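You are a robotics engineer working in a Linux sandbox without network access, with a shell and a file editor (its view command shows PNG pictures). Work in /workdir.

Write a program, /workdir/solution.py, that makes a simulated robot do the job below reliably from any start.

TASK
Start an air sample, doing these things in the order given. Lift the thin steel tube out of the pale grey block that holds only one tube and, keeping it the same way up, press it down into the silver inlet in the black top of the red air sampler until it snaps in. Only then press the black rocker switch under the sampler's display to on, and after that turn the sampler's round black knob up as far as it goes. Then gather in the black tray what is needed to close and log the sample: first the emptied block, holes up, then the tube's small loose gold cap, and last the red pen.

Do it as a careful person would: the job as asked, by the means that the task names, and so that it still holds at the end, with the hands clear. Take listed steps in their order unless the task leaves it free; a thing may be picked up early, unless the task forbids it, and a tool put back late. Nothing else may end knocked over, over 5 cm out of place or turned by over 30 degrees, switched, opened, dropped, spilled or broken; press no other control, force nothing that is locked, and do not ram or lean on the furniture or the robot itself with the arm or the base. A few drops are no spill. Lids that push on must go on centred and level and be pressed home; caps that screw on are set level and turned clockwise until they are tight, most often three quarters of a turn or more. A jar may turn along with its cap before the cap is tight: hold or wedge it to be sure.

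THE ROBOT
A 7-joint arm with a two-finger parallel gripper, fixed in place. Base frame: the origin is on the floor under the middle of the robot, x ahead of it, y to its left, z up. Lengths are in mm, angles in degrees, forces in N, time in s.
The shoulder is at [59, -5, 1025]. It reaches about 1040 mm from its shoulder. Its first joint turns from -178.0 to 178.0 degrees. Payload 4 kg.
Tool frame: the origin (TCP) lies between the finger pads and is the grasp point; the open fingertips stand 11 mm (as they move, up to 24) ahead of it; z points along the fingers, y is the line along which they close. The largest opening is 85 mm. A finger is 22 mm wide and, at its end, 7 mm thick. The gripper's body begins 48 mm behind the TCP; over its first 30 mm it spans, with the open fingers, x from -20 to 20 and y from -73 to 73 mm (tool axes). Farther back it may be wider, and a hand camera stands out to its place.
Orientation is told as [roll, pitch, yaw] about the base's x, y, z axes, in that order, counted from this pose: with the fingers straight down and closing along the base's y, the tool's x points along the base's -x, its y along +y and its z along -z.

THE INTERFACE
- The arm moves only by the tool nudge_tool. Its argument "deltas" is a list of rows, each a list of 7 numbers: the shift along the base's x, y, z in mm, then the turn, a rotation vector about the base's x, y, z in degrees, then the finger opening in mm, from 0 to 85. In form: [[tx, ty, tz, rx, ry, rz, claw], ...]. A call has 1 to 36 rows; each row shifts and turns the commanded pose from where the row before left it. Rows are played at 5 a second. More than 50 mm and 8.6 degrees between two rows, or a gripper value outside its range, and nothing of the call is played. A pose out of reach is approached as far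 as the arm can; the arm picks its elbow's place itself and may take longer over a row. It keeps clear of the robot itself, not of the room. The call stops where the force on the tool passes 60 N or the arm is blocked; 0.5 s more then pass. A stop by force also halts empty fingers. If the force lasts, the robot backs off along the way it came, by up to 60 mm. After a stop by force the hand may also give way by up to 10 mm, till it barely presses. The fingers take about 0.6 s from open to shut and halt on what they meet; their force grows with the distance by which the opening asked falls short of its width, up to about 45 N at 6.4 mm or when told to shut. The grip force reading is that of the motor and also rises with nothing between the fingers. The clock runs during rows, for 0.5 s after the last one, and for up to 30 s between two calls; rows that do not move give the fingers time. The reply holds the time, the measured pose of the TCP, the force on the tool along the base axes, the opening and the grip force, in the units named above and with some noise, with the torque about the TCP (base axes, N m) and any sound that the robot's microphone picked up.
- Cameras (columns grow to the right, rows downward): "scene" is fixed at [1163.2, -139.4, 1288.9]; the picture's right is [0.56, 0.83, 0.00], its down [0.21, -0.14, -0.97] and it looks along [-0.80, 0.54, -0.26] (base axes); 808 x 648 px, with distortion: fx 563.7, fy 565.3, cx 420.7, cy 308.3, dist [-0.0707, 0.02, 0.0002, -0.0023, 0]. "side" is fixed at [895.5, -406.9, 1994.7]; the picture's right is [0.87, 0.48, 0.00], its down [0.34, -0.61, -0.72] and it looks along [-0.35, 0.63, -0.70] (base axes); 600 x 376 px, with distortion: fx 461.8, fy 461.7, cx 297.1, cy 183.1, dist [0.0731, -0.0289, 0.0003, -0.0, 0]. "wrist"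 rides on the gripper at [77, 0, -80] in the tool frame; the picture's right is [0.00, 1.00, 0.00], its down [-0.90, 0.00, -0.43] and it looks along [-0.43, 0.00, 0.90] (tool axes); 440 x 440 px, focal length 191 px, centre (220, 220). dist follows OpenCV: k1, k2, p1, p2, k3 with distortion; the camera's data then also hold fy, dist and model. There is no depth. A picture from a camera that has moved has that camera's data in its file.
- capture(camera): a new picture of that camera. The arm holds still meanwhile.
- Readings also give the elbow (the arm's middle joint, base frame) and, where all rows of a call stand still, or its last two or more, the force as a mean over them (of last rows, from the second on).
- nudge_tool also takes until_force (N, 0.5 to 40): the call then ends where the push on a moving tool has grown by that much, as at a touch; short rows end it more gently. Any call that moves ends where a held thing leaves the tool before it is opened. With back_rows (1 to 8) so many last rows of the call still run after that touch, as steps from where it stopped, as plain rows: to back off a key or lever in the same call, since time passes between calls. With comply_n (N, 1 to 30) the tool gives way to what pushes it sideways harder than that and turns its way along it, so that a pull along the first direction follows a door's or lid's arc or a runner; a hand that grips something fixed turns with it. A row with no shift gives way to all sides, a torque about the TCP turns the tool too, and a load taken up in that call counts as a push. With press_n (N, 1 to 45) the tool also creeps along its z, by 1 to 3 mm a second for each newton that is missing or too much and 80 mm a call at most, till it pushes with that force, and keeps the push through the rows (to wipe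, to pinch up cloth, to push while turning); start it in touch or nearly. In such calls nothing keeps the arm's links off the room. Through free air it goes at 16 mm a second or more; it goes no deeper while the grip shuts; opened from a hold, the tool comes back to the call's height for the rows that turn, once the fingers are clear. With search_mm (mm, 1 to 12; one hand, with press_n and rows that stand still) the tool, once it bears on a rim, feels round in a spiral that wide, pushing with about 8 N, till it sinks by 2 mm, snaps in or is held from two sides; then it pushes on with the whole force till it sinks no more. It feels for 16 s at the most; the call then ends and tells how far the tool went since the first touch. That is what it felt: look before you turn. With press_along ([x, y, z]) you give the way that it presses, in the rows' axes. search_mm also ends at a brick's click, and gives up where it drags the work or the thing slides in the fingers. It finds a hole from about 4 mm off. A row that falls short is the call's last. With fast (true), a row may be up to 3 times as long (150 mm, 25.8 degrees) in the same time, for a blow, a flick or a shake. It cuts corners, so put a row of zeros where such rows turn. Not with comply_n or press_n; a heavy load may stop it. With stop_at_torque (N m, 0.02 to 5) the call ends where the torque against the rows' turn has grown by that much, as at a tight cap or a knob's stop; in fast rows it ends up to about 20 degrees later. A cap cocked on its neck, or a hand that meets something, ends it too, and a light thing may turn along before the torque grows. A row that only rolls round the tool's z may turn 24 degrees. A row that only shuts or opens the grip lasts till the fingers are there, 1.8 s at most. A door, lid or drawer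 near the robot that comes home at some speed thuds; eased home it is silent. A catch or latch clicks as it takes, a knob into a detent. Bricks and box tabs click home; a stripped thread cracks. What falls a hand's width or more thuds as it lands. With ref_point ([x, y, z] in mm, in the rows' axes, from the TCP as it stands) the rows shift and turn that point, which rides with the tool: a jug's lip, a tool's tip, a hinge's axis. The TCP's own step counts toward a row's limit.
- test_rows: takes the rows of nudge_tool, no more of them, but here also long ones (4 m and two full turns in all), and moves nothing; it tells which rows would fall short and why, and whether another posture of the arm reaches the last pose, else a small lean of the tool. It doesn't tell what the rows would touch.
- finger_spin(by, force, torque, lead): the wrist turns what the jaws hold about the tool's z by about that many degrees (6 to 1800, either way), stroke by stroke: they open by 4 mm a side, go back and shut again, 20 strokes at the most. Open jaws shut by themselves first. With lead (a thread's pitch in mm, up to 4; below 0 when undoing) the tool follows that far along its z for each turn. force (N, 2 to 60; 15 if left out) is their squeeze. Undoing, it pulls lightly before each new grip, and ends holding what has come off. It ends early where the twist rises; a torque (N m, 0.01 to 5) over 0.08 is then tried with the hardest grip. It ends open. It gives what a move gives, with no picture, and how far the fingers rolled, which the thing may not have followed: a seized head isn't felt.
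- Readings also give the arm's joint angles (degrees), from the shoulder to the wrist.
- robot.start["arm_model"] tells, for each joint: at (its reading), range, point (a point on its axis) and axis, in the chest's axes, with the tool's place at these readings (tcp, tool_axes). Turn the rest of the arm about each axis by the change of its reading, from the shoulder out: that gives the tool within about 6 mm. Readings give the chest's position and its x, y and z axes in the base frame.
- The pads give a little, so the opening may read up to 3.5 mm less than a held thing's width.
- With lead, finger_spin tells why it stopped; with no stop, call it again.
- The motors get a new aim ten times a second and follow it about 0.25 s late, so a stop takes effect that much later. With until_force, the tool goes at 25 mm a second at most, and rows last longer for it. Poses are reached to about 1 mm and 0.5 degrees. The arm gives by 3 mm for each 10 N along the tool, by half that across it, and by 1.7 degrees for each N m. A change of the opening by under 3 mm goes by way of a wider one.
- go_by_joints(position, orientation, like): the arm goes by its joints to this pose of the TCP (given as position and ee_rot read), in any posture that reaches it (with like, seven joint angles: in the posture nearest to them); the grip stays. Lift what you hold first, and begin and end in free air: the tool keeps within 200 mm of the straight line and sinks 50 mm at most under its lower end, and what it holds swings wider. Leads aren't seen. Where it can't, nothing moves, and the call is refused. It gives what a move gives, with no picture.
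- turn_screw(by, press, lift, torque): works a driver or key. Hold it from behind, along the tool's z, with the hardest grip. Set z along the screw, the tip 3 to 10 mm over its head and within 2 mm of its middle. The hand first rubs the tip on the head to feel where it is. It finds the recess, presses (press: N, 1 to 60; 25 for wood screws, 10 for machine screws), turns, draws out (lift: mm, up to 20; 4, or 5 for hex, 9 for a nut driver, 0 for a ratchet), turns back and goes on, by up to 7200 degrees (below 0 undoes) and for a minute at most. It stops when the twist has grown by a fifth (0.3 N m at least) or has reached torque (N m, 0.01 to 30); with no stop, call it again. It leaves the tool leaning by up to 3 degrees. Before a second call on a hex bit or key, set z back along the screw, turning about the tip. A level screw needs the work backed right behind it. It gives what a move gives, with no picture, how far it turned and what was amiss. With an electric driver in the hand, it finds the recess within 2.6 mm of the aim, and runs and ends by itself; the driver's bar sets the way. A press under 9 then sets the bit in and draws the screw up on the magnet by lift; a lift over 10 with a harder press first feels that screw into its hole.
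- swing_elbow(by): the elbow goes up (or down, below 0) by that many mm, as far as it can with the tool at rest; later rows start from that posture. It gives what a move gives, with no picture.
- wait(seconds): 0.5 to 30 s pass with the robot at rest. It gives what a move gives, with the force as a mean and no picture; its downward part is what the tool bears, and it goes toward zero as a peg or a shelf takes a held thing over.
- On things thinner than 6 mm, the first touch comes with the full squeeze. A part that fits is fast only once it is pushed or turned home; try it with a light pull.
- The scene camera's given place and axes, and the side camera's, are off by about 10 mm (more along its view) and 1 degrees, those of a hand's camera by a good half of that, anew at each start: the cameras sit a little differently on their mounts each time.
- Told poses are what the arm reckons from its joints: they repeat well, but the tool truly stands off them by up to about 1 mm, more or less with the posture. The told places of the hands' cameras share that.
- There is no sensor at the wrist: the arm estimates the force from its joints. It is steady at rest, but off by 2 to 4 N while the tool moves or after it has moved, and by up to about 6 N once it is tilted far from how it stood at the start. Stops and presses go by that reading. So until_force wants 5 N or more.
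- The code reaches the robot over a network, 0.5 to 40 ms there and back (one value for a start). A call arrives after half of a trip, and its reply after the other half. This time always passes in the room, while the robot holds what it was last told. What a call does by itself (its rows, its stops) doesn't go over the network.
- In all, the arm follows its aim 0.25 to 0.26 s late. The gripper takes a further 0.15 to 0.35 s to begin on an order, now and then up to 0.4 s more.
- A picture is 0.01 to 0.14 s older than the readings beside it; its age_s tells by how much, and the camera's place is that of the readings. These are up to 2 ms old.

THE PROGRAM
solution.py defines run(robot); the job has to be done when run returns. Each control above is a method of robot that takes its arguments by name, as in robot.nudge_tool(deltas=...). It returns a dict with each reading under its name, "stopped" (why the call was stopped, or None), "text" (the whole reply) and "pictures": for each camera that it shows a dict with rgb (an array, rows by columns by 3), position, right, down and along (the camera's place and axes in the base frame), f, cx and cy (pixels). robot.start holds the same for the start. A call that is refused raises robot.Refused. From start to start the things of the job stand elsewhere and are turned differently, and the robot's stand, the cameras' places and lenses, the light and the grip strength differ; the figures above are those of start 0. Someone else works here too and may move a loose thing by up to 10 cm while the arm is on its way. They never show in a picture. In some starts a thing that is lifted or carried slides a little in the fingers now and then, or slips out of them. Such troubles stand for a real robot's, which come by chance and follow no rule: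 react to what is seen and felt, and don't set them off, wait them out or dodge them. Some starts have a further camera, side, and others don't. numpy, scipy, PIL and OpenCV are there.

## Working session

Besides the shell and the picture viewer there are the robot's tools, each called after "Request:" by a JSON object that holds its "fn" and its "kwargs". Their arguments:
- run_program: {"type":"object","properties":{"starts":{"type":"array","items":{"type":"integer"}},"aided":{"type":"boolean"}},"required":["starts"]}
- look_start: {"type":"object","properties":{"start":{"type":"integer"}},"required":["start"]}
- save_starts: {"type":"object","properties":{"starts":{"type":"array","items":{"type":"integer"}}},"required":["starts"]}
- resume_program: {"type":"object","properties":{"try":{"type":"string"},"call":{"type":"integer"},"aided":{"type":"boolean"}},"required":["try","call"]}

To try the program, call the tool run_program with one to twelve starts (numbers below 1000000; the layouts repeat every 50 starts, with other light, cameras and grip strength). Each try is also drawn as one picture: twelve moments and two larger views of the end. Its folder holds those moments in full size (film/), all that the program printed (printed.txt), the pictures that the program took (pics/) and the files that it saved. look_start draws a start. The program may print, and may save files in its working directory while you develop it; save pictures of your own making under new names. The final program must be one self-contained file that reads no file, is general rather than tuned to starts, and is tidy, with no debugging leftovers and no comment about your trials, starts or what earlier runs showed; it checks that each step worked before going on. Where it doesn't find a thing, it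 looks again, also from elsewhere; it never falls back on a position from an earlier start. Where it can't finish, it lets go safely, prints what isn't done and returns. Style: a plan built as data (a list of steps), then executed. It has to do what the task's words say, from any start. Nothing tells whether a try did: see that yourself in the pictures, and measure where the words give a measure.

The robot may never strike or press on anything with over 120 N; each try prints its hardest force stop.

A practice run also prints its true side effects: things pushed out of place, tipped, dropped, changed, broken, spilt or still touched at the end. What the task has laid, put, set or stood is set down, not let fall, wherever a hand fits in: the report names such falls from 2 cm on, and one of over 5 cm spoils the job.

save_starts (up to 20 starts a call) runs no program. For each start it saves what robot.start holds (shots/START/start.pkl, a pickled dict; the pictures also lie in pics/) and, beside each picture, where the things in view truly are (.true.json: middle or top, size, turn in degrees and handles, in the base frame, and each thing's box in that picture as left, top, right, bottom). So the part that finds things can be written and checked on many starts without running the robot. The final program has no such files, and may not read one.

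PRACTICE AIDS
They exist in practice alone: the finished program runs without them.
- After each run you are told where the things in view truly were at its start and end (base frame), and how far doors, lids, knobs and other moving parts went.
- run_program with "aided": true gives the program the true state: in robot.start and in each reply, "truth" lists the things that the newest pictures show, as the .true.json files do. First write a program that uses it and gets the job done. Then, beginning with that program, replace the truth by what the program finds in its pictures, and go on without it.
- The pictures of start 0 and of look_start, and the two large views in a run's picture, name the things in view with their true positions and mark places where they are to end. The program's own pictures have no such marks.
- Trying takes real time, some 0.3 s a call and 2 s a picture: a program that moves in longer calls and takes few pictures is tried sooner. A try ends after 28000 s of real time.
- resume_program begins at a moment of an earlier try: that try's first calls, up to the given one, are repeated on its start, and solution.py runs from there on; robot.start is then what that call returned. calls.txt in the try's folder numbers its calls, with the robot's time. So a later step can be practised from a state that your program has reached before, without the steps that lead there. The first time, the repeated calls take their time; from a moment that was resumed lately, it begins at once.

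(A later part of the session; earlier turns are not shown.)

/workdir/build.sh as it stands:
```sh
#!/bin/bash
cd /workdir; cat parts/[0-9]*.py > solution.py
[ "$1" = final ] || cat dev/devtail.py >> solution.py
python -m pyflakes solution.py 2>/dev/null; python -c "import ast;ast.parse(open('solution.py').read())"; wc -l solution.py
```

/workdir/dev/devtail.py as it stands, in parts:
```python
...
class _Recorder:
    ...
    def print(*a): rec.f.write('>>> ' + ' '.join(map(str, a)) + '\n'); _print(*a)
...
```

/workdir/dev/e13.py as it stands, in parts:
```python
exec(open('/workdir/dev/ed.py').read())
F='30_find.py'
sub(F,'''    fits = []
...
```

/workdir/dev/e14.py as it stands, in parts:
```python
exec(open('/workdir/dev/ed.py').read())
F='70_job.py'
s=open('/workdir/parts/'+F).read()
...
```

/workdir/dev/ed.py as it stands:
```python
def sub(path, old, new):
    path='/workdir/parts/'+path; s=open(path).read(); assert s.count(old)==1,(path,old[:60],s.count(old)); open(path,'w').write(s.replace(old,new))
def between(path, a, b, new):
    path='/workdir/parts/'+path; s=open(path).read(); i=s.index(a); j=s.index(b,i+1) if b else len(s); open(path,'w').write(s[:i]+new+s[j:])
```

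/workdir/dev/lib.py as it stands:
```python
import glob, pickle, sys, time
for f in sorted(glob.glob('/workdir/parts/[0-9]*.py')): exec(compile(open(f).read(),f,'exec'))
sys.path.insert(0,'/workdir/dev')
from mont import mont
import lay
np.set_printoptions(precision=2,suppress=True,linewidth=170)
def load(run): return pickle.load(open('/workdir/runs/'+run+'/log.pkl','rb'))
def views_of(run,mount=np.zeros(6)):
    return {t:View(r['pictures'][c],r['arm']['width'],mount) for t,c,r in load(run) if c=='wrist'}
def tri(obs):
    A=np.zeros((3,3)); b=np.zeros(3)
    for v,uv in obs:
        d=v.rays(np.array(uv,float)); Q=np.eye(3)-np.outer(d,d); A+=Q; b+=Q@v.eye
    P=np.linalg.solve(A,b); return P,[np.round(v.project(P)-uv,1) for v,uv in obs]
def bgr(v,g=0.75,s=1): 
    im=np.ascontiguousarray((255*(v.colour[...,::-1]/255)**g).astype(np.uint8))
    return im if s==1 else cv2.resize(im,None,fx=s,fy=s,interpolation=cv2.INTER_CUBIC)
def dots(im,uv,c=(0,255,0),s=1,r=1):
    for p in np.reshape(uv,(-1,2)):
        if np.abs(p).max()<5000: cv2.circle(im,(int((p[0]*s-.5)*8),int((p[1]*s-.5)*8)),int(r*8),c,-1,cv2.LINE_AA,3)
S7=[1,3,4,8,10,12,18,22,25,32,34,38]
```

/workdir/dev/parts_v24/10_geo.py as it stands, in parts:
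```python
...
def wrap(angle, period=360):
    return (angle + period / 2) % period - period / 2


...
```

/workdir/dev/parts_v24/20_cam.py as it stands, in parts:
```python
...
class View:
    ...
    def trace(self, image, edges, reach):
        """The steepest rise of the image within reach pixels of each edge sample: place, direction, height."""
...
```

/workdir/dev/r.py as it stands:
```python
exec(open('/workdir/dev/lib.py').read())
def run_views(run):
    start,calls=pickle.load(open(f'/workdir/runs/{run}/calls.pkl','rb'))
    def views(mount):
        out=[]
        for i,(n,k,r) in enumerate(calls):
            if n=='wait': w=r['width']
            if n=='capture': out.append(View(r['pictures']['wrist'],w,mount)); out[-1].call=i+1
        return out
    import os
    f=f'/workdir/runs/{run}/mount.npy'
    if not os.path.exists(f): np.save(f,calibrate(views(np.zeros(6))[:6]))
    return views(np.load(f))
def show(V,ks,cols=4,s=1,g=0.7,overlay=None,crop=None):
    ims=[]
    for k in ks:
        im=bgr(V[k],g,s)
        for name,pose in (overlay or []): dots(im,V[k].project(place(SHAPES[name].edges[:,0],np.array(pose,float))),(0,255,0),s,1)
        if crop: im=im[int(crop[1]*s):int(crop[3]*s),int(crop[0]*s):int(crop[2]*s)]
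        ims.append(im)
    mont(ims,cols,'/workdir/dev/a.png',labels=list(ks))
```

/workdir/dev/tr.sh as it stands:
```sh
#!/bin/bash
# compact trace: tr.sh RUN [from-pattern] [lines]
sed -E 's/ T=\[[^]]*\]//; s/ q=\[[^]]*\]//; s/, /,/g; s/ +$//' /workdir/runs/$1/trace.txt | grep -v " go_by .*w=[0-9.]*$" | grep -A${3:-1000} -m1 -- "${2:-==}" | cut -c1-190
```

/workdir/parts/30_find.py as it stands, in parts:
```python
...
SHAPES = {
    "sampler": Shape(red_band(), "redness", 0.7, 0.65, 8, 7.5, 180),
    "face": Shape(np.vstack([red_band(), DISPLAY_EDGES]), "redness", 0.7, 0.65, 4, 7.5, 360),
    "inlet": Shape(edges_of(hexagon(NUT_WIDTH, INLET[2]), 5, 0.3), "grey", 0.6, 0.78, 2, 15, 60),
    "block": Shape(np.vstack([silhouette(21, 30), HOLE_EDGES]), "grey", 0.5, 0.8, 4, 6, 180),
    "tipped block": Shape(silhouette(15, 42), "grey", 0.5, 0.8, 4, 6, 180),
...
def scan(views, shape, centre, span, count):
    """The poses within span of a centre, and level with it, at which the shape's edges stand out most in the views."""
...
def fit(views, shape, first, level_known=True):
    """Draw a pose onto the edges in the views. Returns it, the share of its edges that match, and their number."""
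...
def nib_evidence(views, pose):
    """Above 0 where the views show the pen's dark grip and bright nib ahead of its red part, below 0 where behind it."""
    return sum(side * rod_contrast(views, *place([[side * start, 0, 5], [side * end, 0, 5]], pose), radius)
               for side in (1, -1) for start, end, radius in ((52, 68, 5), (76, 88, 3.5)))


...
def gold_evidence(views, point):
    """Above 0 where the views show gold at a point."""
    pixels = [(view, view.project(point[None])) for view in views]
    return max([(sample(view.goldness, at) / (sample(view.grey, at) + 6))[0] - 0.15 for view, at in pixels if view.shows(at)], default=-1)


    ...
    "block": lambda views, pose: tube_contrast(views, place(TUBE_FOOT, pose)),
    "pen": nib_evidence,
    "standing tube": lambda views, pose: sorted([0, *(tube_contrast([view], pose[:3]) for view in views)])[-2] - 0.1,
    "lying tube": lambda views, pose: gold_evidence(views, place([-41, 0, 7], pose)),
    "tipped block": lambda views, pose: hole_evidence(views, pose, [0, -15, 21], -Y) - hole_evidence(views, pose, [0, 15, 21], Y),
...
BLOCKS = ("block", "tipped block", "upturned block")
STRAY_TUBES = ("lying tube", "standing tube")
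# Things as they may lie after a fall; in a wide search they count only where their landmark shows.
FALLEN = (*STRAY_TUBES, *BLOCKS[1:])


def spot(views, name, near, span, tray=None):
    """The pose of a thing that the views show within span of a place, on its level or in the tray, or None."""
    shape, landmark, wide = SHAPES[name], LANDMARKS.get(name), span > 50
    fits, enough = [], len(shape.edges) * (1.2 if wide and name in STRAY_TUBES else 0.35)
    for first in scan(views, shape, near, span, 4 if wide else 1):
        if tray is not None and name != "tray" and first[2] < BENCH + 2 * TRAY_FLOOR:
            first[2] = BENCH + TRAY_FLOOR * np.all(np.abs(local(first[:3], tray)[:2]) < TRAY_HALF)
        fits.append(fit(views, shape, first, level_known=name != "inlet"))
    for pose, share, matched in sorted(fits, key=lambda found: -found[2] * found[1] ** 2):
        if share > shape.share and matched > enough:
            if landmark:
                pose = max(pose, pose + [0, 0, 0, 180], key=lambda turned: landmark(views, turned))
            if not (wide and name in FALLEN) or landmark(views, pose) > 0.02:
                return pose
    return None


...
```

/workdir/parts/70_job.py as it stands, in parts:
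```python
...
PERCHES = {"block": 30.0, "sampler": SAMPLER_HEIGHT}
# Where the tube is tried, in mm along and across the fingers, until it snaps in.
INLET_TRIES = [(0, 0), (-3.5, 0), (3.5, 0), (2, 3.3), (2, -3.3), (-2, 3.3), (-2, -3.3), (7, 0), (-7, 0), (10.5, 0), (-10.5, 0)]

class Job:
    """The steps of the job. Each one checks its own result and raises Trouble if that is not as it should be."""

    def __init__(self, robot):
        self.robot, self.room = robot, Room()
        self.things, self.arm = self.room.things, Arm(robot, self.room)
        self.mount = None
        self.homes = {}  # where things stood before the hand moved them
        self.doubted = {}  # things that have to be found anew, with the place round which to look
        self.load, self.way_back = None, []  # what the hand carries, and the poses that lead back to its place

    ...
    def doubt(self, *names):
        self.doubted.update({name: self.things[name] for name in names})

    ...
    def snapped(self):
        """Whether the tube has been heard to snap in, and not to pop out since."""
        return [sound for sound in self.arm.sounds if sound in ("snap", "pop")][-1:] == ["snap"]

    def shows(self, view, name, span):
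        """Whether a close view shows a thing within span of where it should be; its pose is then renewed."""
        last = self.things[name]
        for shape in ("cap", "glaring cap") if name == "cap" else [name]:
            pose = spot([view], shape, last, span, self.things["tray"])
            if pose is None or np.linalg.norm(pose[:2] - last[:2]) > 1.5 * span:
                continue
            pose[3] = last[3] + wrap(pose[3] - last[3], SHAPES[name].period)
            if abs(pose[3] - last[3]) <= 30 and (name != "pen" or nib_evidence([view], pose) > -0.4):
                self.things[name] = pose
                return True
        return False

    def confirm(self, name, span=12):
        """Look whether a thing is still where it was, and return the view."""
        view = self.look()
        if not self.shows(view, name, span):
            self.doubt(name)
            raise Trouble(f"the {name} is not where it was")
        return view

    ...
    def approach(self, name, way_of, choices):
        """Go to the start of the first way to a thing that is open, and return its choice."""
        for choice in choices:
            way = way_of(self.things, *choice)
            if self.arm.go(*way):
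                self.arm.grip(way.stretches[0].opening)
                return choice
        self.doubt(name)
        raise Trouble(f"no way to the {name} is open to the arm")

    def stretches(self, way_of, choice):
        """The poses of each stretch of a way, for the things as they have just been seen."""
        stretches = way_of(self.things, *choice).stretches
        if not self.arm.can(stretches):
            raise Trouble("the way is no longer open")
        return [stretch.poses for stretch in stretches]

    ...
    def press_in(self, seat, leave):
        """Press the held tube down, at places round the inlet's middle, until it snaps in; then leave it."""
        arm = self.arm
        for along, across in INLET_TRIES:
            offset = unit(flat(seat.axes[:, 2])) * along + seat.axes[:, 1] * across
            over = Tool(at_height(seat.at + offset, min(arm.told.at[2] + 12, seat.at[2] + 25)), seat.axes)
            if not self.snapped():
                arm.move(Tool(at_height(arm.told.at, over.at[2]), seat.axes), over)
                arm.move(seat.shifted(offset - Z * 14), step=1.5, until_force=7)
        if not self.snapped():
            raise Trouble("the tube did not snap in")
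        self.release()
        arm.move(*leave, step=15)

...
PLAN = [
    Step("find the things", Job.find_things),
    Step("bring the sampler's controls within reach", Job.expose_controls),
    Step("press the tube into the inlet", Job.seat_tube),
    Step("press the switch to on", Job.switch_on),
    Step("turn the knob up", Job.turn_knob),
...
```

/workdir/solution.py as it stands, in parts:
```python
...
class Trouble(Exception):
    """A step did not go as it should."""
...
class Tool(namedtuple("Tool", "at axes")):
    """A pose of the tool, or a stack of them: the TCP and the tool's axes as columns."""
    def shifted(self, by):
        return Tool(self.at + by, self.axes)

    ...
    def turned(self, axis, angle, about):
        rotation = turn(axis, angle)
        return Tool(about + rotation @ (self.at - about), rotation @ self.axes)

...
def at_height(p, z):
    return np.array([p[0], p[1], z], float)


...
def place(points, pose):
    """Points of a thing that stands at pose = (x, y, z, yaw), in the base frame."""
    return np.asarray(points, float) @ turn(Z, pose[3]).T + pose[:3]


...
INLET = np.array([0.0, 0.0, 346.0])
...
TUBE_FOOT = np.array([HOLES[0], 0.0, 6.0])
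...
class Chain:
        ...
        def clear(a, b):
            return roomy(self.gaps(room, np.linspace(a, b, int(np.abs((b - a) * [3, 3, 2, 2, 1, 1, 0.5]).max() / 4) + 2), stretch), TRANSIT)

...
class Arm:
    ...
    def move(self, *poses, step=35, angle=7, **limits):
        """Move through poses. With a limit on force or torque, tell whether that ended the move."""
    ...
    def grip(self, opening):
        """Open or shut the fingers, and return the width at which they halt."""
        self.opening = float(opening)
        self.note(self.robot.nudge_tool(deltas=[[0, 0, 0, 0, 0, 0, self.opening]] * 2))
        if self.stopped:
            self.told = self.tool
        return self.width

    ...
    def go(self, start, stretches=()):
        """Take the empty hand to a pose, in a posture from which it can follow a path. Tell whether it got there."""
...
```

```bash
cd /workdir; cat > dev/t33.py <<'E'
exec(open('/workdir/dev/r.py').read())
import re
sh=SHAPES['glaring cap']
for run in sys.argv[1:]:
    V=run_views(run); txt=open(f'/workdir/runs/{run}/trace.txt').read()
    caps=[eval(c) for c in re.findall(r'cap=(\[[^]]*\])',txt)]
    n=0
    for k in range(6,len(V)-1):
        a,b=V[k],V[k+1]
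        if np.linalg.norm(a.eye-b.eye)<60: continue
        pa,pb=[v.tcp+v.tool_axes[:,2]*(852-v.tcp[2])/min(v.tool_axes[2,2],-0.05) for v in (a,b)]
        if np.linalg.norm(pa-pb)>20: continue
        n+=1
        for first in scan([a,b],sh,pa,160,4):
            p,s,m=fit([a,b],sh,first)
            if s>0.7 and m>14:
                d=min(np.hypot(p[0]-c[0],p[1]-c[1]) for c in caps)
                print(run,k,p.round(),f'{s:.2f}',m,'d',round(d),'gold',np.round([gold_evidence([a,b],p[:3]+Z*z) for z in (3,7,12)],2))
    print(run,'pairs',n,flush=True)
E
(python dev/t33.py 028_start9 028_start22 028_start24 027_start8 027_start11 027_start12 > /tmp/a.txt &  python dev/t33.py 028_start28 028_start30 028_start33 027_start18 027_start19 027_start20 > /tmp/b.txt; wait); cat /tmp/a.txt /tmp/b.txt
```

```text
028_start9 8 [118. 903. 852.  34.] 0.79 19 d 463 gold [-0.19 -0.19 -0.16]
028_start9 8 [  -5. 1015.  852.  -66.] 0.79 19 d 602 gold [-0.14 -0.16 -0.17]
028_start9 8 [116. 896. 852.  45.] 0.71 17 d 457 gold [-0.17 -0.19 -0.18]
028_start9 10 [186. 693. 852.  52.] 0.92 22 d 247 gold [0.35 0.38 0.37]
028_start9 10 [219. 727. 852.  85.] 0.71 17 d 283 gold [-0.14 -0.13 -0.13]
028_start9 12 [292. 649. 852.  15.] 0.71 17 d 227 gold [-0.19 -0.18 -0.17]
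028_start9 36 [191. 274. 852.  26.] 1.00 24 d 171 gold [-0.01  0.09  0.15]
028_start9 37 [191. 275. 852.  19.] 1.00 24 d 171 gold [-0.07 -0.01  0.12]
028_start9 51 [191. 275. 852.  20.] 1.00 24 d 171 gold [0.03 0.12 0.18]
028_start9 52 [191. 275. 852.  23.] 1.00 24 d 171 gold [-0.09 -0.04  0.15]
028_start9 66 [191. 275. 852.  10.] 1.00 24 d 171 gold [0.04 0.09 0.1 ]
028_start9 67 [191. 275. 852.  25.] 1.00 24 d 171 gold [-0.05 -0.07  0.07]
028_start9 81 [191. 275. 852.  23.] 1.00 24 d 171 gold [-0.    0.11  0.2 ]
028_start9 87 [542. 132. 852.  39.] 1.00 24 d 4 gold [0.31 0.34 0.51]
028_start9 87 [403. 253. 852.   4.] 0.79 19 d 181 gold [-0.13 -0.13 -0.13]
028_start9 89 [403. 254. 852. -46.] 0.71 17 d 181 gold [-0.13 -0.12 -0.13]
028_start9 89 [415. 226. 852.   8.] 0.71 17 d 155 gold [-0.13 -0.13 -0.13]
028_start9 pairs 21
028_start22 10 [164. 596. 852.  45.] 0.92 22 d 126 gold [0.4  0.41 0.43]
028_start22 12 [261. 515. 852.  42.] 1.00 24 d 1 gold [0.39 0.42 0.42]
028_start22 12 [165. 596. 852.  47.] 0.83 20 d 126 gold [0.38 0.42 0.42]
028_start22 30 [261. 515. 852.  39.] 1.00 18 d 1 gold [0.41 0.35 0.42]
028_start22 40 [335. 384. 852.  41.] 1.00 24 d 150 gold [0.39 0.4  0.42]
028_start22 44 [317. 431. 852.   6.] 0.71 17 d 101 gold [-0.07 -0.08 -0.08]
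028_start22 44 [295. 365. 852. 111.] 0.71 17 d 153 gold [-0.08 -0.08 -0.08]
028_start22 44 [302. 384. 852.  35.] 0.75 18 d 137 gold [-0.09 -0.1  -0.09]
028_start22 46 [398. 228. 852.  36.] 0.92 22 d 317 gold [-0.11 -0.1  -0.1 ]
028_start22 46 [412. 268. 852.  -6.] 0.71 17 d 289 gold [-0.07 -0.08 -0.08]
028_start22 48 [416. 272. 852.  28.] 0.71 17 d 288 gold [-0.08 -0.09 -0.08]
028_start22 pairs 14
028_start24 8 [ 149. 1006.  852.   24.] 0.79 19 d 462 gold [-0.08 -0.14 -0.15]
028_start24 10 [228. 552. 852.  41.] 1.00 17 d 0 gold [-0.13 -0.13 -0.13]
028_start24 10 [362. 650. 852. -90.] 0.71 17 d 167 gold [-0.15 -0.15 -0.15]
028_start24 10 [307. 589. 852.  21.] 0.79 19 d 88 gold [0.32 0.34 0.36]
028_start24 12 [361. 652. 852. -20.] 0.75 18 d 167 gold [-0.15 -0.15 -0.15]
028_start24 12 [308. 590. 852.  55.] 0.79 19 d 88 gold [0.32 0.33 0.36]
028_start24 12 [382. 554. 852. 175.] 0.71 17 d 154 gold [-0.12 -0.12 -0.13]
028_start24 28 [228. 552. 852. -11.] 1.00 24 d 0 gold [0.3  0.35 0.37]
028_start24 28 [362. 653. 852. -28.] 0.75 18 d 168 gold [-0.13 -0.14 -0.14]
028_start24 40 [671. 203. 852.  44.] 0.88 21 d 3 gold [0.45 0.32 0.33]
028_start24 43 [496. 276. 852.  27.] 0.75 18 d 188 gold [-0.13 -0.13 -0.13]
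028_start24 43 [535. 268. 852.  10.] 0.75 18 d 149 gold [-0.12 -0.12 -0.11]
028_start24 46 [497. 275. 852.  25.] 0.75 18 d 187 gold [-0.13 -0.12 -0.11]
028_start24 46 [467. 281. 852.  -8.] 0.75 18 d 217 gold [-0.11 -0.11 -0.11]
028_start24 55 [504. 274. 852.   5.] 0.71 17 d 179 gold [-0.13 -0.13 -0.14]
028_start24 55 [466. 281. 852.  69.] 0.71 17 d 218 gold [-0.11 -0.11 -0.11]
028_start24 pairs 28
027_start8 9 [106. 746. 852.  18.] 0.92 22 d 229 gold [0.38 0.4  0.41]
027_start8 11 [106. 746. 852.  11.] 0.88 21 d 230 gold [0.29 0.38 0.41]
027_start8 15 [106. 746. 852.  51.] 0.88 21 d 230 gold [0.42 0.42 0.28]
027_start8 15 [ 151. 1003.  852.   -8.] 0.71 17 d 458 gold [-0.08 -0.11 -0.14]
027_start8 15 [ 151. 1002.  852.    4.] 0.71 17 d 457 gold [-0.08 -0.11 -0.14]
027_start8 15 [ 156. 1016.  852.    7.] 0.75 18 d 470 gold [-0.14 -0.14 -0.12]
027_start8 pairs 4
027_start11 12 [506. 680. 852.  -3.] 0.88 21 d 294 gold [-0.13 -0.12 -0.13]
027_start11 13 [506. 680. 852. -10.] 0.79 19 d 294 gold [-0.13 -0.12 -0.13]
027_start11 15 [371. 753. 852.   6.] 0.75 18 d 261 gold [-0.13 -0.14 -0.14]
027_start11 23 [506. 691. 852.  41.] 0.71 17 d 300 gold [-0.12 -0.12 -0.12]
027_start11 pairs 8
027_start12 8 [183. 903. 852. -30.] 0.79 19 d 464 gold [-0.12 -0.14 -0.14]
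027_start12 10 [196. 648. 852. -14.] 0.71 17 d 213 gold [0.34 0.36 0.38]
027_start12 12 [197. 648. 852. -12.] 0.83 20 d 213 gold [0.34 0.36 0.37]
027_start12 pairs 4
028_start28 8 [766. 712. 852.  86.] 0.75 18 d 594 gold [-0.18 -0.18 -0.18]
028_start28 14 [766. 711. 852. -54.] 0.71 17 d 594 gold [-0.17 -0.17 -0.18]
028_start28 27 [594. 112. 852.  46.] 0.71 17 d 115 gold [-0.2  -0.18 -0.16]
028_start28 27 [393.  65. 852. -19.] 0.75 18 d 158 gold [-0.18 -0.17 -0.18]
028_start28 34 [593. 113. 852.  10.] 0.75 18 d 114 gold [-0.18 -0.16 -0.16]
028_start28 47 [503.  64. 852.  33.] 0.71 17 d 117 gold [-0.13 -0.13 -0.13]
028_start28 51 [ 508. -162.  852.  -12.] 1.00 24 d 2 gold [0.3  0.29 0.31]
028_start28 51 [444. -69. 852. -35.] 0.75 18 d 114 gold [-0.18 -0.17 -0.17]
028_start28 53 [ 510. -163.  852.    1.] 0.88 21 d 2 gold [0.33 0.36 0.36]
028_start28 pairs 16
028_start30 57 [762. 759. 852.  95.] 0.83 20 d 591 gold [-0.11 -0.13 -0.15]
028_start30 57 [762. 595. 852.  95.] 0.71 17 d 450 gold [-0.12 -0.1  -0.17]
028_start30 57 [767. 606. 852. 148.] 0.71 17 d 462 gold [-0.14 -0.18 -0.17]
028_start30 77 [763. 761. 852. 142.] 1.00 24 d 593 gold [-0.12 -0.16 -0.15]
028_start30 77 [765. 606. 852.  18.] 0.75 18 d 460 gold [-0.16 -0.17 -0.16]
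028_start30 77 [762. 595. 852.  79.] 0.71 17 d 450 gold [-0.09 -0.12 -0.16]
028_start30 97 [761. 759. 852.  94.] 0.83 20 d 590 gold [-0.14 -0.14 -0.15]
028_start30 129 [761. 760. 852.  97.] 0.75 18 d 591 gold [-0.14 -0.14 -0.15]
028_start30 129 [764. 608. 852.  98.] 0.79 19 d 461 gold [-0.09 -0.15 -0.15]
028_start30 129 [762. 760. 852.  94.] 0.75 18 d 591 gold [-0.13 -0.15 -0.15]
028_start30 pairs 19
028_start33 12 [159. 948. 852.  -3.] 0.75 18 d 472 gold [-0.22 -0.22 -0.15]
028_start33 16 [235. 628. 852.  18.] 0.88 21 d 148 gold [0.29 0.33 0.36]
028_start33 17 [234. 629. 852.  24.] 0.88 21 d 148 gold [0.34 0.36 0.38]
028_start33 18 [235. 629. 852.  29.] 0.83 20 d 149 gold [0.34 0.37 0.38]
028_start33 19 [234. 628. 852.  45.] 0.83 20 d 148 gold [0.44 0.35 0.38]
028_start33 20 [234. 627. 852.  -7.] 0.75 18 d 147 gold [0.41 0.28 0.36]
028_start33 42 [446. 163. 852. -32.] 0.83 20 d 110 gold [0.06 0.26 0.33]
028_start33 58 [227. 481. 852.  40.] 1.00 24 d 0 gold [0.29 0.35 0.37]
028_start33 58 [415. 519. 852. -44.] 0.75 18 d 192 gold [-0.18 -0.16 -0.15]
028_start33 58 [314. 363. 852.  20.] 0.71 17 d 147 gold [-0.12 -0.12 -0.13]
028_start33 59 [226. 481. 852.  45.] 1.00 24 d 0 gold [0.29 0.34 0.37]
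028_start33 65 [307. 359. 852.   5.] 0.96 23 d 146 gold [0.36 0.39 0.39]
028_start33 65 [264. 435. 852.  77.] 0.71 17 d 59 gold [-0.16 -0.15 -0.15]
028_start33 66 [307. 359. 852.  25.] 0.92 22 d 145 gold [0.37 0.39 0.4 ]
028_start33 69 [306. 422. 852.  19.] 0.79 19 d 99 gold [-0.13 -0.14 -0.14]
028_start33 70 [413. 520. 852.  10.] 0.71 17 d 191 gold [-0.17 -0.16 -0.15]
028_start33 70 [304. 422. 852. -12.] 0.71 17 d 98 gold [-0.13 -0.14 -0.15]
028_start33 74 [364. 314. 852. -11.] 0.75 18 d 216 gold [-0.13 -0.13 -0.13]
028_start33 74 [322. 319. 852. -24.] 0.83 20 d 187 gold [-0.16 -0.15 -0.15]
028_start33 75 [364. 313. 852.  -8.] 0.75 18 d 217 gold [-0.13 -0.13 -0.13]
028_start33 pairs 20
027_start18 36 [227. 411. 852.  41.] 1.00 17 d 0 gold [ 0.01 -0.12 -0.14]
027_start18 pairs 9
027_start19 8 [112. 900. 852.  -5.] 0.83 20 d 461 gold [-0.04 -0.11 -0.13]
027_start19 8 [118. 913. 852.   6.] 0.75 18 d 473 gold [-0.1  -0.1  -0.09]
027_start19 10 [179. 613. 852.  22.] 0.96 23 d 167 gold [0.36 0.38 0.39]
027_start19 12 [285. 682. 852.  42.] 0.79 19 d 254 gold [-0.07 -0.09 -0.1 ]
027_start19 12 [342. 537. 852. -29.] 0.75 18 d 176 gold [-0.09 -0.09 -0.09]
027_start19 12 [178. 613. 852.  29.] 0.83 20 d 167 gold [0.31 0.33 0.34]
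027_start19 16 [112. 898. 852.  13.] 0.75 18 d 459 gold [-0.03 -0.06 -0.11]
027_start19 16 [288. 684. 852.   4.] 0.71 17 d 257 gold [-0.08 -0.09 -0.09]
027_start19 16 [178. 613. 852.  -8.] 0.71 17 d 168 gold [0.47 0.42 0.31]
027_start19 pairs 4
027_start20 12 [156. 481. 852. -13.] 1.00 24 d 0 gold [0.35 0.18 0.23]
027_start20 14 [327. 550. 852.  51.] 0.75 18 d 184 gold [-0.06 -0.08 -0.08]
027_start20 pairs 5
```

```bash
cd /workdir; cat > dev/e15.py <<'E'
exec(open('/workdir/dev/ed.py').read())
sub('30_find.py','''    "pen": nib_evidence,
''','''    "pen": nib_evidence,
    "glaring cap": lambda views, pose: gold_evidence(views, pose[:3] + Z * 12),
''')
sub('30_find.py','''# Things as they may lie after a fall; in a wide search they count only where their landmark shows.
FALLEN = (*STRAY_TUBES, *BLOCKS[1:])
''','''# Shapes that are easily mistaken; in a wide search they count only where their landmark shows.
VAGUE = (*STRAY_TUBES, *BLOCKS[1:], "glaring cap")
''')
sub('30_find.py','''        if share > shape.share and matched > enough:''','''        if share > shape.share - 0.1 * (len(views) == 1) and matched > enough:''')
sub('30_find.py','''            if not (wide and name in FALLEN) or landmark(views, pose) > 0.02:
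                return pose
    return None
''','''            if not (wide and name in VAGUE) or landmark(views, pose) > 0.02:
                return pose
    return spot(views, "glaring cap", near, span, tray) if name == "cap" and span < 200 else None
''')
between('70_job.py','''        for shape in ("cap", "glaring cap")''','''    def confirm(self''','''        pose = spot([view], name, last, span, self.things["tray"])
        if pose is None or np.linalg.norm(pose[:2] - last[:2]) > 1.5 * span:
            return False
        pose[3] = last[3] + wrap(pose[3] - last[3], SHAPES[name].period)
        if abs(pose[3] - last[3]) > 30 or name == "pen" and nib_evidence([view], pose) < -0.4:
            return False
        self.things[name] = pose
        return True

''')
E
python dev/e15.py; grep -n "FALLEN" parts/*
```

```text
(no output)
```

```bash
cd /workdir; cat > dev/e16.py <<'E'
exec(open('/workdir/dev/ed.py').read())
between('70_job.py','# Where the tube is tried','class Job','''# How the tube is tried until it snaps in, in case it sits askew in the hand: (shift along the fingers, across them, lean).
INLET_TRIES = [(0, 0, 0), (-3.5, 0, 0), (3.5, 0, 0), (0, 0, 8), (0, 0, -8), *itertools.product((2, -2), (3.3, -3.3), [0]),
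               *[(sign * along, 0, sign * lean) for along, lean in ((7, 0), (4.5, 8), (-4.5, 8), (9, 8), (13, 12), (17, 15)) for sign in (1, -1)]]


''')
between('70_job.py','''        """Press the held tube down, at places''','''        if not self.snapped():
            raise Trouble("the tube did not snap in")''','''        """Press the held tube down, on and round the inlet's middle, until it snaps in; then leave it."""
        arm, inlet, aside = self.arm, place(INLET, self.things["sampler"]), seat.axes[:, 1]
        for along, across, lean in INLET_TRIES:
            goal = seat.turned(aside, lean, inlet).shifted(np.cross(aside, -Z) * along + aside * across)
            height = min(arm.told.at[2] + 12, seat.at[2] + 25)
            if not self.snapped():
                arm.move(*[Tool(at_height(tool.at, height), tool.axes) for tool in (arm.told, goal)])
                arm.move(goal.shifted(-Z * 14), step=1.5, until_force=7)
''')
between('70_job.py','''        """Go to the start of the first way to a thing''','''    def stretches(self''','''        """Go to the start of the first way to a thing that is open and has not just been tried twice. Return its choice."""
        for choice in choices:
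            way = way_of(self.things, *choice)
            if sum(np.linalg.norm(way.start.at - at) < 12 for at in self.starts[-2:]) < 2 and self.arm.go(*way):
                self.starts.append(way.start.at)
                self.arm.grip(way.stretches[0].opening)
                return choice
        self.starts.clear()
        self.doubt(name)
        raise Trouble(f"no way to the {name} is open to the arm")

''')
sub('70_job.py','''        self.load, self.way_back = None, []  # what''','''        self.starts = []  # where the ways began that the hand has taken
        self.load, self.way_back = None, []  # what''')
E
python dev/e16.py
cat > dev/x4.py <<'E'


# the tube is gripped askew on purpose
_reach_in = Job.reach_in
def _askew(job, name, poses):
    if name == "block" and not job.__dict__.get("askew"):
        job.askew = True
        k = int(round(job.things["tray"][0])) % 4
        lean = (7, -7, 11, -11)[k]; about_grip = int(round(job.things["tray"][1])) % 2
        foot = place(TUBE_FOOT, job.things["block"]) + Z * 64 * about_grip
        print("ASKEW", lean, "about grip" if about_grip else "about foot")
        poses = [p.turned(p.axes[:, 1], lean, foot) for p in poses]
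        _reach_in(job, name, poses)
        _c = Job.carry
        def carry(job, n, lift, onward):
            Job.carry = _c
            return _c(job, n, [job.arm.told.shifted(Z * 45)], onward)
        Job.carry = carry
        return
    return _reach_in(job, name, poses)
Job.reach_in = _askew
PLAN[:] = [PLAN[0], PLAN[2]]
E
./build.sh; cat dev/x4.py >> solution.py; python -c "
import numpy as np
print(np.cross([0,-1,0],[0,0,-1]))"
```

```text
1602 solution.py
[1 0 0]
```

Request:
{"fn": "run_program", "kwargs": {"starts": [51,52,58,61,62,80], "aided": true}}

```text
start 51: the program ran to its end; ended at 169 s after 94 calls; force stops 0; side effects: sampler knob was not taken as far as it goes; picture: runs/029_start51/film.png
truly, at the start (base frame, mm): air sampler middle [523.0, 645.0, 1025.0], turned -161.0 degrees; sampler switch middle [541.0, 748.0, 1026.0], turned to -11.0 degrees (shut -11.0, open 11.0); flow knob middle [455.0, 721.0, 1026.0], turned to -0.0 degrees (shut 0.0, open 180.0); tube block middle [175.0, 687.0, 867.0], turned 21.0 degrees; black tray top [544.0, 247.0, 854.0], turned -45.0 degrees; tube cap middle [297.0, 481.0, 858.0], turned -45.0 degrees; pen middle [416.0, 482.0, 857.0], turned 121.0 degrees; black tray middle [544.0, 247.0, 877.0], turned -45.0 degrees
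truly, at the end (base frame, mm): air sampler middle [523.0, 645.0, 1025.0], turned -161.0 degrees; sampler switch middle [541.0, 748.0, 1026.0], turned to -11.0 degrees (shut -11.0, open 11.0); flow knob middle [455.0, 721.0, 1026.0], turned to 0.0 degrees (shut 0.0, open 180.0); tube block middle [175.0, 687.0, 867.0], turned 21.0 degrees; black tray top [544.0, 247.0, 854.0], turned -45.0 degrees; tube cap middle [297.0, 481.0, 858.0], turned -45.0 degrees; pen middle [416.0, 482.0, 857.0], turned 121.0 degrees; sorbent tube middle [518.0, 660.0, 1246.0], turned -9.0 degrees
truly, parts that move: sampler switch turns from -11 (shut) to 11 (open) degrees: -11 at the start, -11 to -11 on the way, -11 at the end; flow knob turns from 0 (shut) to 180 (open) degrees: -0 at the start, -0 to -0 on the way, 0 at the end; record drawer slides from 0 (shut) to 360 (open) mm: 0 at the start, 0 to 0 on the way, 0 at the end; sample drawer slides from 0 (shut) to 360 (open) mm: 0 at the start, 0 to 0 on the way, 0 at the end
ASKEW 7 about grip
The job is done.

start 52: the program ran to its end; ended at 136 s after 77 calls; force stops 0; side effects: sampler knob was not taken as far as it goes; picture: runs/029_start52/film.png
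truly, at the start (base frame, mm): air sampler middle [475.0, 678.0, 1025.0], turned 20.0 degrees; sampler switch middle [460.0, 575.0, 1026.0], turned to -11.0 degrees (shut -11.0, open 11.0); flow knob middle [545.0, 604.0, 1026.0], turned to -0.0 degrees (shut 0.0, open 180.0); tube block middle [55.0, 700.0, 867.0], turned -146.0 degrees; black tray top [558.0, 83.0, 854.0], turned 138.0 degrees; tube cap middle [226.0, 481.0, 858.0], turned -45.0 degrees; pen middle [344.0, 441.0, 857.0], turned -39.0 degrees; black tray middle [558.0, 83.0, 877.0], turned 138.0 degrees
truly, at the end (base frame, mm): air sampler middle [475.0, 678.0, 1025.0], turned 20.0 degrees; sampler switch middle [460.0, 575.0, 1026.0], turned to -11.0 degrees (shut -11.0, open 11.0); flow knob middle [545.0, 604.0, 1026.0], turned to 0.0 degrees (shut 0.0, open 180.0); tube block middle [56.0, 700.0, 867.0], turned -147.0 degrees; black tray top [558.0, 83.0, 854.0], turned 138.0 degrees; tube cap middle [226.0, 481.0, 858.0], turned -45.0 degrees; pen middle [344.0, 441.0, 857.0], turned -39.0 degrees; sorbent tube middle [480.0, 664.0, 1246.0], turned -175.0 degrees
truly, parts that move: sampler switch turns from -11 (shut) to 11 (open) degrees: -11 at the start, -11 to -11 on the way, -11 at the end; flow knob turns from 0 (shut) to 180 (open) degrees: -0 at the start, -0 to -0 on the way, 0 at the end; sample drawer slides from 0 (shut) to 360 (open) mm: 0 at the start, 0 to 0 on the way, 0 at the end; record drawer slides from 0 (shut) to 360 (open) mm: 0 at the start, 0 to 0 on the way, 0 at the end
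ASKEW -7 about foot
The job is done.

start 58: the program ran to its end; ended at 1904 s after 1128 calls; force stops 0; side effects: sorbent tube tipped; sorbent tube on the floor; sampler knob was not taken as far as it goes; picture: runs/029_start58/film.png
truly, at the start (base frame, mm): air sampler middle [383.0, 676.0, 1025.0], turned 27.0 degrees; sampler switch middle [380.0, 571.0, 1026.0], turned to -11.0 degrees (shut -11.0, open 11.0); flow knob middle [462.0, 610.0, 1026.0], turned to -0.0 degrees (shut 0.0, open 180.0); tube block middle [59.0, 800.0, 867.0], turned 97.0 degrees; black tray top [490.0, 269.0, 854.0], turned 158.0 degrees; tube cap middle [226.0, 552.0, 858.0], turned -45.0 degrees; pen middle [228.0, 482.0, 857.0], turned -45.0 degrees; black tray middle [490.0, 269.0, 877.0], turned 158.0 degrees
truly, at the end (base frame, mm): air sampler middle [383.0, 675.0, 1025.0], turned 27.0 degrees; sampler switch middle [380.0, 571.0, 1026.0], turned to -11.0 degrees (shut -11.0, open 11.0); flow knob middle [462.0, 609.0, 1026.0], turned to 0.0 degrees (shut 0.0, open 180.0); tube block middle [59.0, 800.0, 867.0], turned 97.0 degrees; black tray top [490.0, 269.0, 854.0], turned 158.0 degrees; tube cap middle [226.0, 552.0, 858.0], turned -45.0 degrees; pen middle [228.0, 482.0, 857.0], turned -45.0 degrees
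truly, parts that move: sampler switch turns from -11 (shut) to 11 (open) degrees: -11 at the start, -11 to -11 on the way, -11 at the end; flow knob turns from 0 (shut) to 180 (open) degrees: -0 at the start, -0 to -0 on the way, 0 at the end; record drawer slides from 0 (shut) to 360 (open) mm: 0 at the start, 0 to 0 on the way, 0 at the end; sample drawer slides from 0 (shut) to 360 (open) mm: 0 at the start, 0 to 0 on the way, 0 at the end; lab balance tare button slides from 0 (shut) to 2 (open) mm: -0 at the start, -0 to -0 on the way, -0 at the end
ASKEW -11 about grip
press the tube into the inlet: the tube did not snap in
letting go: stopped in row 12: the held thing left the tool; the commanded pose is now the measured one
press the tube into the inlet: stopped in row 9: the held thing left the tool; the commanded pose is now the measured one
press the tube into the inlet: not found: lying tube
press the tube into the inlet: not found: lying tube
press the tube into the inlet: not found: lying tube
press the tube into the inlet: not found: lying tube
press the tube into the inlet: not found: lying tube
press the tube into the inlet: not found: lying tube
Not done: press the tube into the inlet

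start 61: the program ran to its end; ended at 143 s after 78 calls; force stops 0; side effects: sampler knob was not taken as far as it goes; picture: runs/029_start61/film.png
truly, at the start (base frame, mm): air sampler middle [463.0, 768.0, 1025.0], turned -18.0 degrees; sampler switch middle [387.0, 697.0, 1026.0], turned to -11.0 degrees (shut -11.0, open 11.0); flow knob middle [472.0, 666.0, 1026.0], turned to -0.0 degrees (shut 0.0, open 180.0); tube block middle [169.0, 672.0, 867.0], turned -105.0 degrees; black tray top [477.0, 243.0, 854.0], turned -56.0 degrees; tube cap middle [262.0, 516.0, 858.0], turned -45.0 degrees; pen middle [339.0, 373.0, 857.0], turned -132.0 degrees; black tray middle [477.0, 243.0, 877.0], turned -56.0 degrees
truly, at the end (base frame, mm): air sampler middle [463.0, 768.0, 1025.0], turned -18.0 degrees; sampler switch middle [387.0, 697.0, 1026.0], turned to -11.0 degrees (shut -11.0, open 11.0); flow knob middle [472.0, 666.0, 1026.0], turned to 0.0 degrees (shut 0.0, open 180.0); tube block middle [169.0, 672.0, 867.0], turned -105.0 degrees; black tray top [477.0, 243.0, 854.0], turned -56.0 degrees; tube cap middle [262.0, 516.0, 858.0], turned -45.0 degrees; pen middle [339.0, 373.0, 857.0], turned -132.0 degrees; sorbent tube middle [458.0, 754.0, 1246.0], turned -124.0 degrees
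truly, parts that move: sampler switch turns from -11 (shut) to 11 (open) degrees: -11 at the start, -11 to -11 on the way, -11 at the end; flow knob turns from 0 (shut) to 180 (open) degrees: -0 at the start, -0 to -0 on the way, 0 at the end; record drawer slides from 0 (shut) to 360 (open) mm: 0 at the start, 0 to 0 on the way, 0 at the end; sample drawer slides from 0 (shut) to 360 (open) mm: 0 at the start, 0 to 0 on the way, 0 at the end
ASKEW -11 about foot
The job is done.

start 62: the program ran to its end; ended at 136 s after 78 calls; force stops 0; side effects: sampler knob was not taken as far as it goes; picture: runs/029_start62/film.png
truly, at the start (base frame, mm): air sampler middle [478.0, 572.0, 1025.0], turned 19.0 degrees; sampler switch middle [460.0, 470.0, 1026.0], turned to -11.0 degrees (shut -11.0, open 11.0); flow knob middle [546.0, 496.0, 1026.0], turned to -0.0 degrees (shut 0.0, open 180.0); tube block middle [99.0, 607.0, 867.0], turned -104.0 degrees; black tray top [571.0, 141.0, 854.0], turned -58.0 degrees; tube cap middle [262.0, 445.0, 858.0], turned -45.0 degrees; pen middle [339.0, 334.0, 857.0], turned -172.0 degrees; black tray middle [571.0, 141.0, 877.0], turned -58.0 degrees
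truly, at the end (base frame, mm): air sampler middle [478.0, 572.0, 1025.0], turned 19.0 degrees; sampler switch middle [460.0, 470.0, 1026.0], turned to -11.0 degrees (shut -11.0, open 11.0); flow knob middle [546.0, 496.0, 1026.0], turned to 0.0 degrees (shut 0.0, open 180.0); tube block middle [99.0, 607.0, 867.0], turned -104.0 degrees; black tray top [571.0, 141.0, 854.0], turned -58.0 degrees; tube cap middle [262.0, 445.0, 858.0], turned -45.0 degrees; pen middle [339.0, 334.0, 857.0], turned -172.0 degrees; sorbent tube middle [483.0, 558.0, 1246.0], turned -138.0 degrees
truly, parts that move: sampler switch turns from -11 (shut) to 11 (open) degrees: -11 at the start, -11 to -11 on the way, -11 at the end; flow knob turns from 0 (shut) to 180 (open) degrees: -0 at the start, -0 to -0 on the way, 0 at the end
ASKEW -7 about foot
The job is done.

start 80: the program ran to its end; ended at 336 s after 164 calls; force stops 0; side effects: sampler knob was not taken as far as it goes; picture: runs/029_start80/film.png
truly, at the start (base frame, mm): air sampler middle [666.0, 166.0, 1025.0], turned 27.0 degrees; sampler switch middle [664.0, 62.0, 1026.0], turned to -11.0 degrees (shut -11.0, open 11.0); flow knob middle [745.0, 100.0, 1026.0], turned to -0.0 degrees (shut 0.0, open 180.0); tube block middle [529.0, 566.0, 867.0], turned 63.0 degrees; black tray top [456.0, -176.0, 854.0], turned 80.0 degrees; tube cap middle [500.0, 230.0, 858.0], turned -90.0 degrees; pen middle [447.0, 122.0, 857.0], turned 178.0 degrees; black tray middle [456.0, -176.0, 877.0], turned 80.0 degrees; petri dish middle [690.0, -90.0, 859.0], turned -90.0 degrees; safety drawer middle [543.0, -245.0, 719.0], slid to 0.0 (shut 0.0, open 360.0)
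truly, at the end (base frame, mm): air sampler middle [666.0, 165.0, 1025.0], turned 27.0 degrees; sampler switch middle [663.0, 61.0, 1026.0], turned to -11.0 degrees (shut -11.0, open 11.0); flow knob middle [745.0, 100.0, 1026.0], turned to 0.0 degrees (shut 0.0, open 180.0); tube block middle [529.0, 566.0, 867.0], turned 63.0 degrees; black tray top [456.0, -176.0, 854.0], turned 80.0 degrees; tube cap middle [500.0, 230.0, 858.0], turned -90.0 degrees; pen middle [447.0, 122.0, 857.0], turned 178.0 degrees; sorbent tube middle [673.0, 152.0, 1246.0], turned 28.0 degrees
truly, parts that move: sampler switch turns from -11 (shut) to 11 (open) degrees: -11 at the start, -11 to -11 on the way, -11 at the end; flow knob turns from 0 (shut) to 180 (open) degrees: -0 at the start, -0 to -0 on the way, 0 at the end; safety drawer slides from 0 (shut) to 360 (open) mm: 0 at the start, 0 to 0 on the way, 0 at the end; record drawer slides from 0 (shut) to 360 (open) mm: 0 at the start, 0 to 0 on the way, 0 at the end; sample drawer slides from 0 (shut) to 360 (open) mm: 0 at the start, 0 to 0 on the way, 0 at the end
ASKEW -11 about grip
press the tube into the inlet: the tube did not snap in
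The job is done.
```

```bash
cd /workdir; for s in 51 52 61 62; do echo "--- $s"; dev/tr.sh 029_start$s "ASKEW" 40 | grep "stopped in row\|snap" | cut -c1-100; done; echo; echo "--- 58"; dev/tr.sh 029_start58 "ASKEW" 75 | grep -v "nudge [23] " | cut -c1-130
```

```text
--- 51
68 nudge 27 t=116.0 p=[514.9,654.4,1263.3] F=[2.4,4.9,3.0] w=6.1  stopped in row 24: the force on th
70 nudge 17 t=120.4 p=[512.8,654.0,1263.2] F=[1.6,2.7,2.2] w=6.1  stopped in row 14: the force on th
72 nudge 17 t=124.5 p=[515.7,658.2,1263.0] F=[2.2,3.4,2.2] w=6.1  stopped in row 13: the force on th
74 nudge 18 t=129.5 p=[509.8,648.7,1262.2] F=[2.1,4.4,1.1] w=6.1  stopped in row 16: the force on th
76 nudge 16 t=134.4 p=[519.5,663.5,1263.0] F=[1.3,2.4,3.4] w=6.1  stopped in row 13: the force on th
78 nudge 17 t=138.9 p=[517.9,655.7,1263.4] F=[2.5,4.0,3.2] w=6.1  stopped in row 14: the force on th
80 nudge 17 t=143.1 p=[513.0,659.6,1263.3] F=[1.8,4.8,3.1] w=6.1  stopped in row 13: the force on th
82 nudge 17 t=147.4 p=[515.9,652.3,1263.3] F=[2.7,3.5,3.3] w=6.1  stopped in row 14: the force on th
84 nudge 17 t=151.7 p=[510.4,657.0,1263.1] F=[3.0,3.1,2.8] w=6.1  stopped in row 14: the force on th
86 nudge 17 t=156.0 p=[517.6,660.8,1263.2] F=[2.9,4.0,2.0] w=6.1  stopped in row 14: the force on th
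88 nudge 17 t=161.4 p=[511.0,650.3,1255.3] F=[2.1,4.0,3.6] w=6.1  stopped in row 17: the force on th
89 nudge 3 t=163.1 p=[512.2,653.7,1263.3] F=[2.7,6.0,-2.4] w=6.1 ['heard: snap']
90 nudge 13 t=165.0 p=[511.7,653.1,1263.5] F=[2.2,7.9,1.3] w=6.1  stopped in row 7: the force on the
--- 52
65 nudge 27 t=111.9 p=[477.4,657.9,1264.8] F=[3.6,-0.8,0.4] w=6.0  stopped in row 24: the force on t
67 nudge 18 t=116.2 p=[475.0,656.0,1264.5] F=[3.2,0.2,0.8] w=6.0  stopped in row 14: the force on th
69 nudge 18 t=120.1 p=[479.7,661.7,1264.8] F=[3.3,-0.3,2.7] w=6.0  stopped in row 12: the force on t
71 nudge 19 t=125.5 p=[472.4,651.5,1264.1] F=[2.6,-0.4,0.9] w=6.0  stopped in row 15: the force on t
73 nudge 18 t=131.3 p=[481.4,666.5,1264.8] F=[3.7,-1.3,-1.7] w=6.0 ['heard: snap'] stopped in row 14
--- 61
66 nudge 27 t=117.9 p=[455.0,748.9,1263.8] F=[-1.0,-2.4,-1.8] w=5.6  stopped in row 27: the force on
68 nudge 18 t=122.6 p=[453.9,746.1,1263.5] F=[-2.4,-3.4,-1.3] w=5.6  stopped in row 17: the force on
70 nudge 18 t=127.8 p=[457.3,752.1,1263.6] F=[-1.6,-0.9,-1.7] w=5.6  stopped in row 18: the force on
72 nudge 19 t=132.9 p=[451.7,742.1,1263.4] F=[-1.2,-0.8,-0.7] w=5.6  stopped in row 17: the force on
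74 nudge 18 t=138.0 p=[460.4,757.2,1263.1] F=[0.9,-0.5,0.3] w=5.6 ['heard: snap'] stopped in row 16:
--- 62
66 nudge 27 t=111.2 p=[479.7,553.1,1265.0] F=[1.1,2.6,0.7] w=5.5  stopped in row 24: the force on th
68 nudge 19 t=116.0 p=[477.2,551.5,1265.1] F=[0.6,2.9,0.0] w=5.5  stopped in row 16: the force on th
70 nudge 19 t=120.1 p=[481.3,555.9,1264.9] F=[1.7,3.6,1.7] w=5.5  stopped in row 13: the force on th
72 nudge 20 t=126.3 p=[474.9,546.2,1264.4] F=[2.0,2.5,0.7] w=5.5  stopped in row 15: the force on th
74 nudge 18 t=131.1 p=[484.3,560.5,1265.4] F=[1.1,1.6,-1.8] w=5.5 ['heard: snap'] stopped in row 15:

--- 58
>>> ASKEW -11 about grip
82 nudge 21 t=138.4 p=[64.1,751.3,925.2] F=[-0.5,-1.7,-0.2] w=40.2
84 picture 8
86 nudge 5 t=142.6 p=[64.1,751.1,969.9] F=[3.1,-0.9,0.5] w=5.9
87 nudge 21 t=147.3 p=[387.3,657.1,1298.1] F=[-0.4,1.3,1.5] w=5.9
89 picture 9
91 nudge 27 t=155.2 p=[388.1,657.0,1255.3] F=[1.1,2.1,4.1] w=5.9
93 nudge 9 t=158.5 p=[387.9,654.9,1255.2] F=[3.7,3.5,3.5] w=5.9
95 nudge 9 t=161.8 p=[389.6,660.0,1255.1] F=[0.2,0.2,3.3] w=5.9
97 nudge 9 t=166.9 p=[383.7,649.0,1251.9] F=[1.3,0.2,2.7] w=5.9
98 nudge 4 t=168.5 p=[392.1,665.6,1260.8] F=[0.1,-1.1,0.2] w=5.9
99 nudge 7 t=170.4 p=[391.5,664.9,1256.4] F=[-0.3,-1.1,6.8] w=5.9
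101 nudge 9 t=173.9 p=[391.0,657.2,1254.9] F=[1.8,2.3,5.3] w=5.9
103 nudge 9 t=177.2 p=[385.5,659.8,1254.9] F=[1.3,0.6,5.7] w=5.9
105 nudge 9 t=180.4 p=[390.1,654.0,1255.8] F=[3.2,2.2,6.2] w=5.9
107 nudge 9 t=183.8 p=[384.7,657.2,1256.1] F=[2.9,5.4,4.3] w=5.9
109 nudge 9 t=187.1 p=[390.6,662.7,1256.1] F=[0.6,2.7,4.9] w=5.9
111 nudge 9 t=190.0 p=[384.2,650.6,1264.3] F=[1.7,-0.4,1.8] w=5.9  stopped in row 7: the force on the tool changed by as much as w
113 nudge 19 t=195.4 p=[385.1,652.4,1253.0] F=[-1.1,-0.1,6.1] w=5.9
114 nudge 4 t=197.1 p=[391.9,662.5,1259.7] F=[4.0,4.2,-0.4] w=5.9
115 nudge 7 t=199.0 p=[391.1,663.0,1258.2] F=[3.5,2.2,-1.8] w=5.9  stopped in row 7: the force on the tool changed by as much as w
116 nudge 4 t=200.6 p=[379.8,641.6,1269.5] F=[0.8,1.7,-1.0] w=5.9
117 nudge 15 t=203.5 p=[379.6,642.7,1261.7] F=[-0.2,0.4,0.5] w=5.9  stopped in row 12: the force on the tool changed by as much as
118 nudge 4 t=205.0 p=[393.7,669.0,1272.8] F=[-0.1,0.9,0.0] w=5.9
119 nudge 17 t=209.2 p=[393.7,668.5,1258.4] F=[-1.5,-0.7,-0.7] w=5.9  stopped in row 17: the force on the tool changed by as much 
120 nudge 4 t=210.7 p=[388.3,656.1,1269.9] F=[-0.5,1.9,-1.7] w=5.9
121 nudge 15 t=214.2 p=[387.1,656.2,1253.3] F=[-0.5,0.7,6.5] w=5.9
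122 nudge 4 t=215.8 p=[390.5,658.1,1260.9] F=[4.3,4.5,0.8] w=5.9
123 nudge 7 t=217.9 p=[388.7,658.7,1257.8] F=[1.8,2.5,0.5] w=5.9  stopped in row 7: the force on the tool changed by as much as wa
124 nudge 4 t=219.7 p=[387.0,653.5,1269.3] F=[0.1,1.5,-0.2] w=5.9
125 nudge 16 t=223.4 p=[385.6,653.8,1249.5] F=[1.2,0.9,2.0] w=5.9
126 nudge 5 t=225.4 p=[389.0,657.0,1261.2] F=[4.8,4.6,4.0] w=5.9
127 nudge 7 t=227.3 p=[387.4,656.2,1257.1] F=[4.8,4.6,9.9] w=5.9
128 nudge 5 t=229.4 p=[387.3,654.0,1261.5] F=[0.8,1.0,-0.9] w=5.9
129 nudge 11 t=232.1 p=[386.7,654.7,1245.3] F=[1.4,2.0,-0.3] w=5.9
130 nudge 6 t=234.4 p=[388.5,656.6,1259.5] F=[4.7,6.6,3.3] w=5.9
131 nudge 7 t=236.7 p=[388.3,655.5,1257.7] F=[3.9,4.5,1.5] w=5.9  stopped in row 7: the force on the tool changed by as much as wa
>>> press the tube into the inlet: the tube did not snap in
133 nudge 29 t=248.1 p=[209.3,706.7,1276.8] F=[1.4,0.6,0.1] w=0.0 ['heard: thud,thud'] stopped in row 12: the held thing left the 
>>> letting go: stopped in row 12: the held thing left the tool; the commanded pose is now the measured one
141 picture 10
146 picture 11
148 nudge 8 t=271.1 p=[238.7,578.0,1040.6] F=[2.6,-1.1,1.1] w=14.0
150 picture 12
155 picture 13
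159 picture 14
164 picture 15
169 picture 16
174 picture 17
180 picture 18
187 picture 19
193 picture 20
201 picture 21
207 picture 22
209 nudge 7 t=372.9 p=[330.8,189.4,1280.1] F=[-0.6,0.2,-0.6] w=14.0
211 picture 23
216 go_by_joints REFUSED it found no way there; nothing moved
223 go_by_joints REFUSED it found no way there; nothing moved
229 go_by_joints REFUSED it found no way there; nothing moved
234 picture 24
236 nudge 8 t=414.7 p=[381.3,269.7,1279.9] F=[1.4,0.7,-2.2] w=14.0
```

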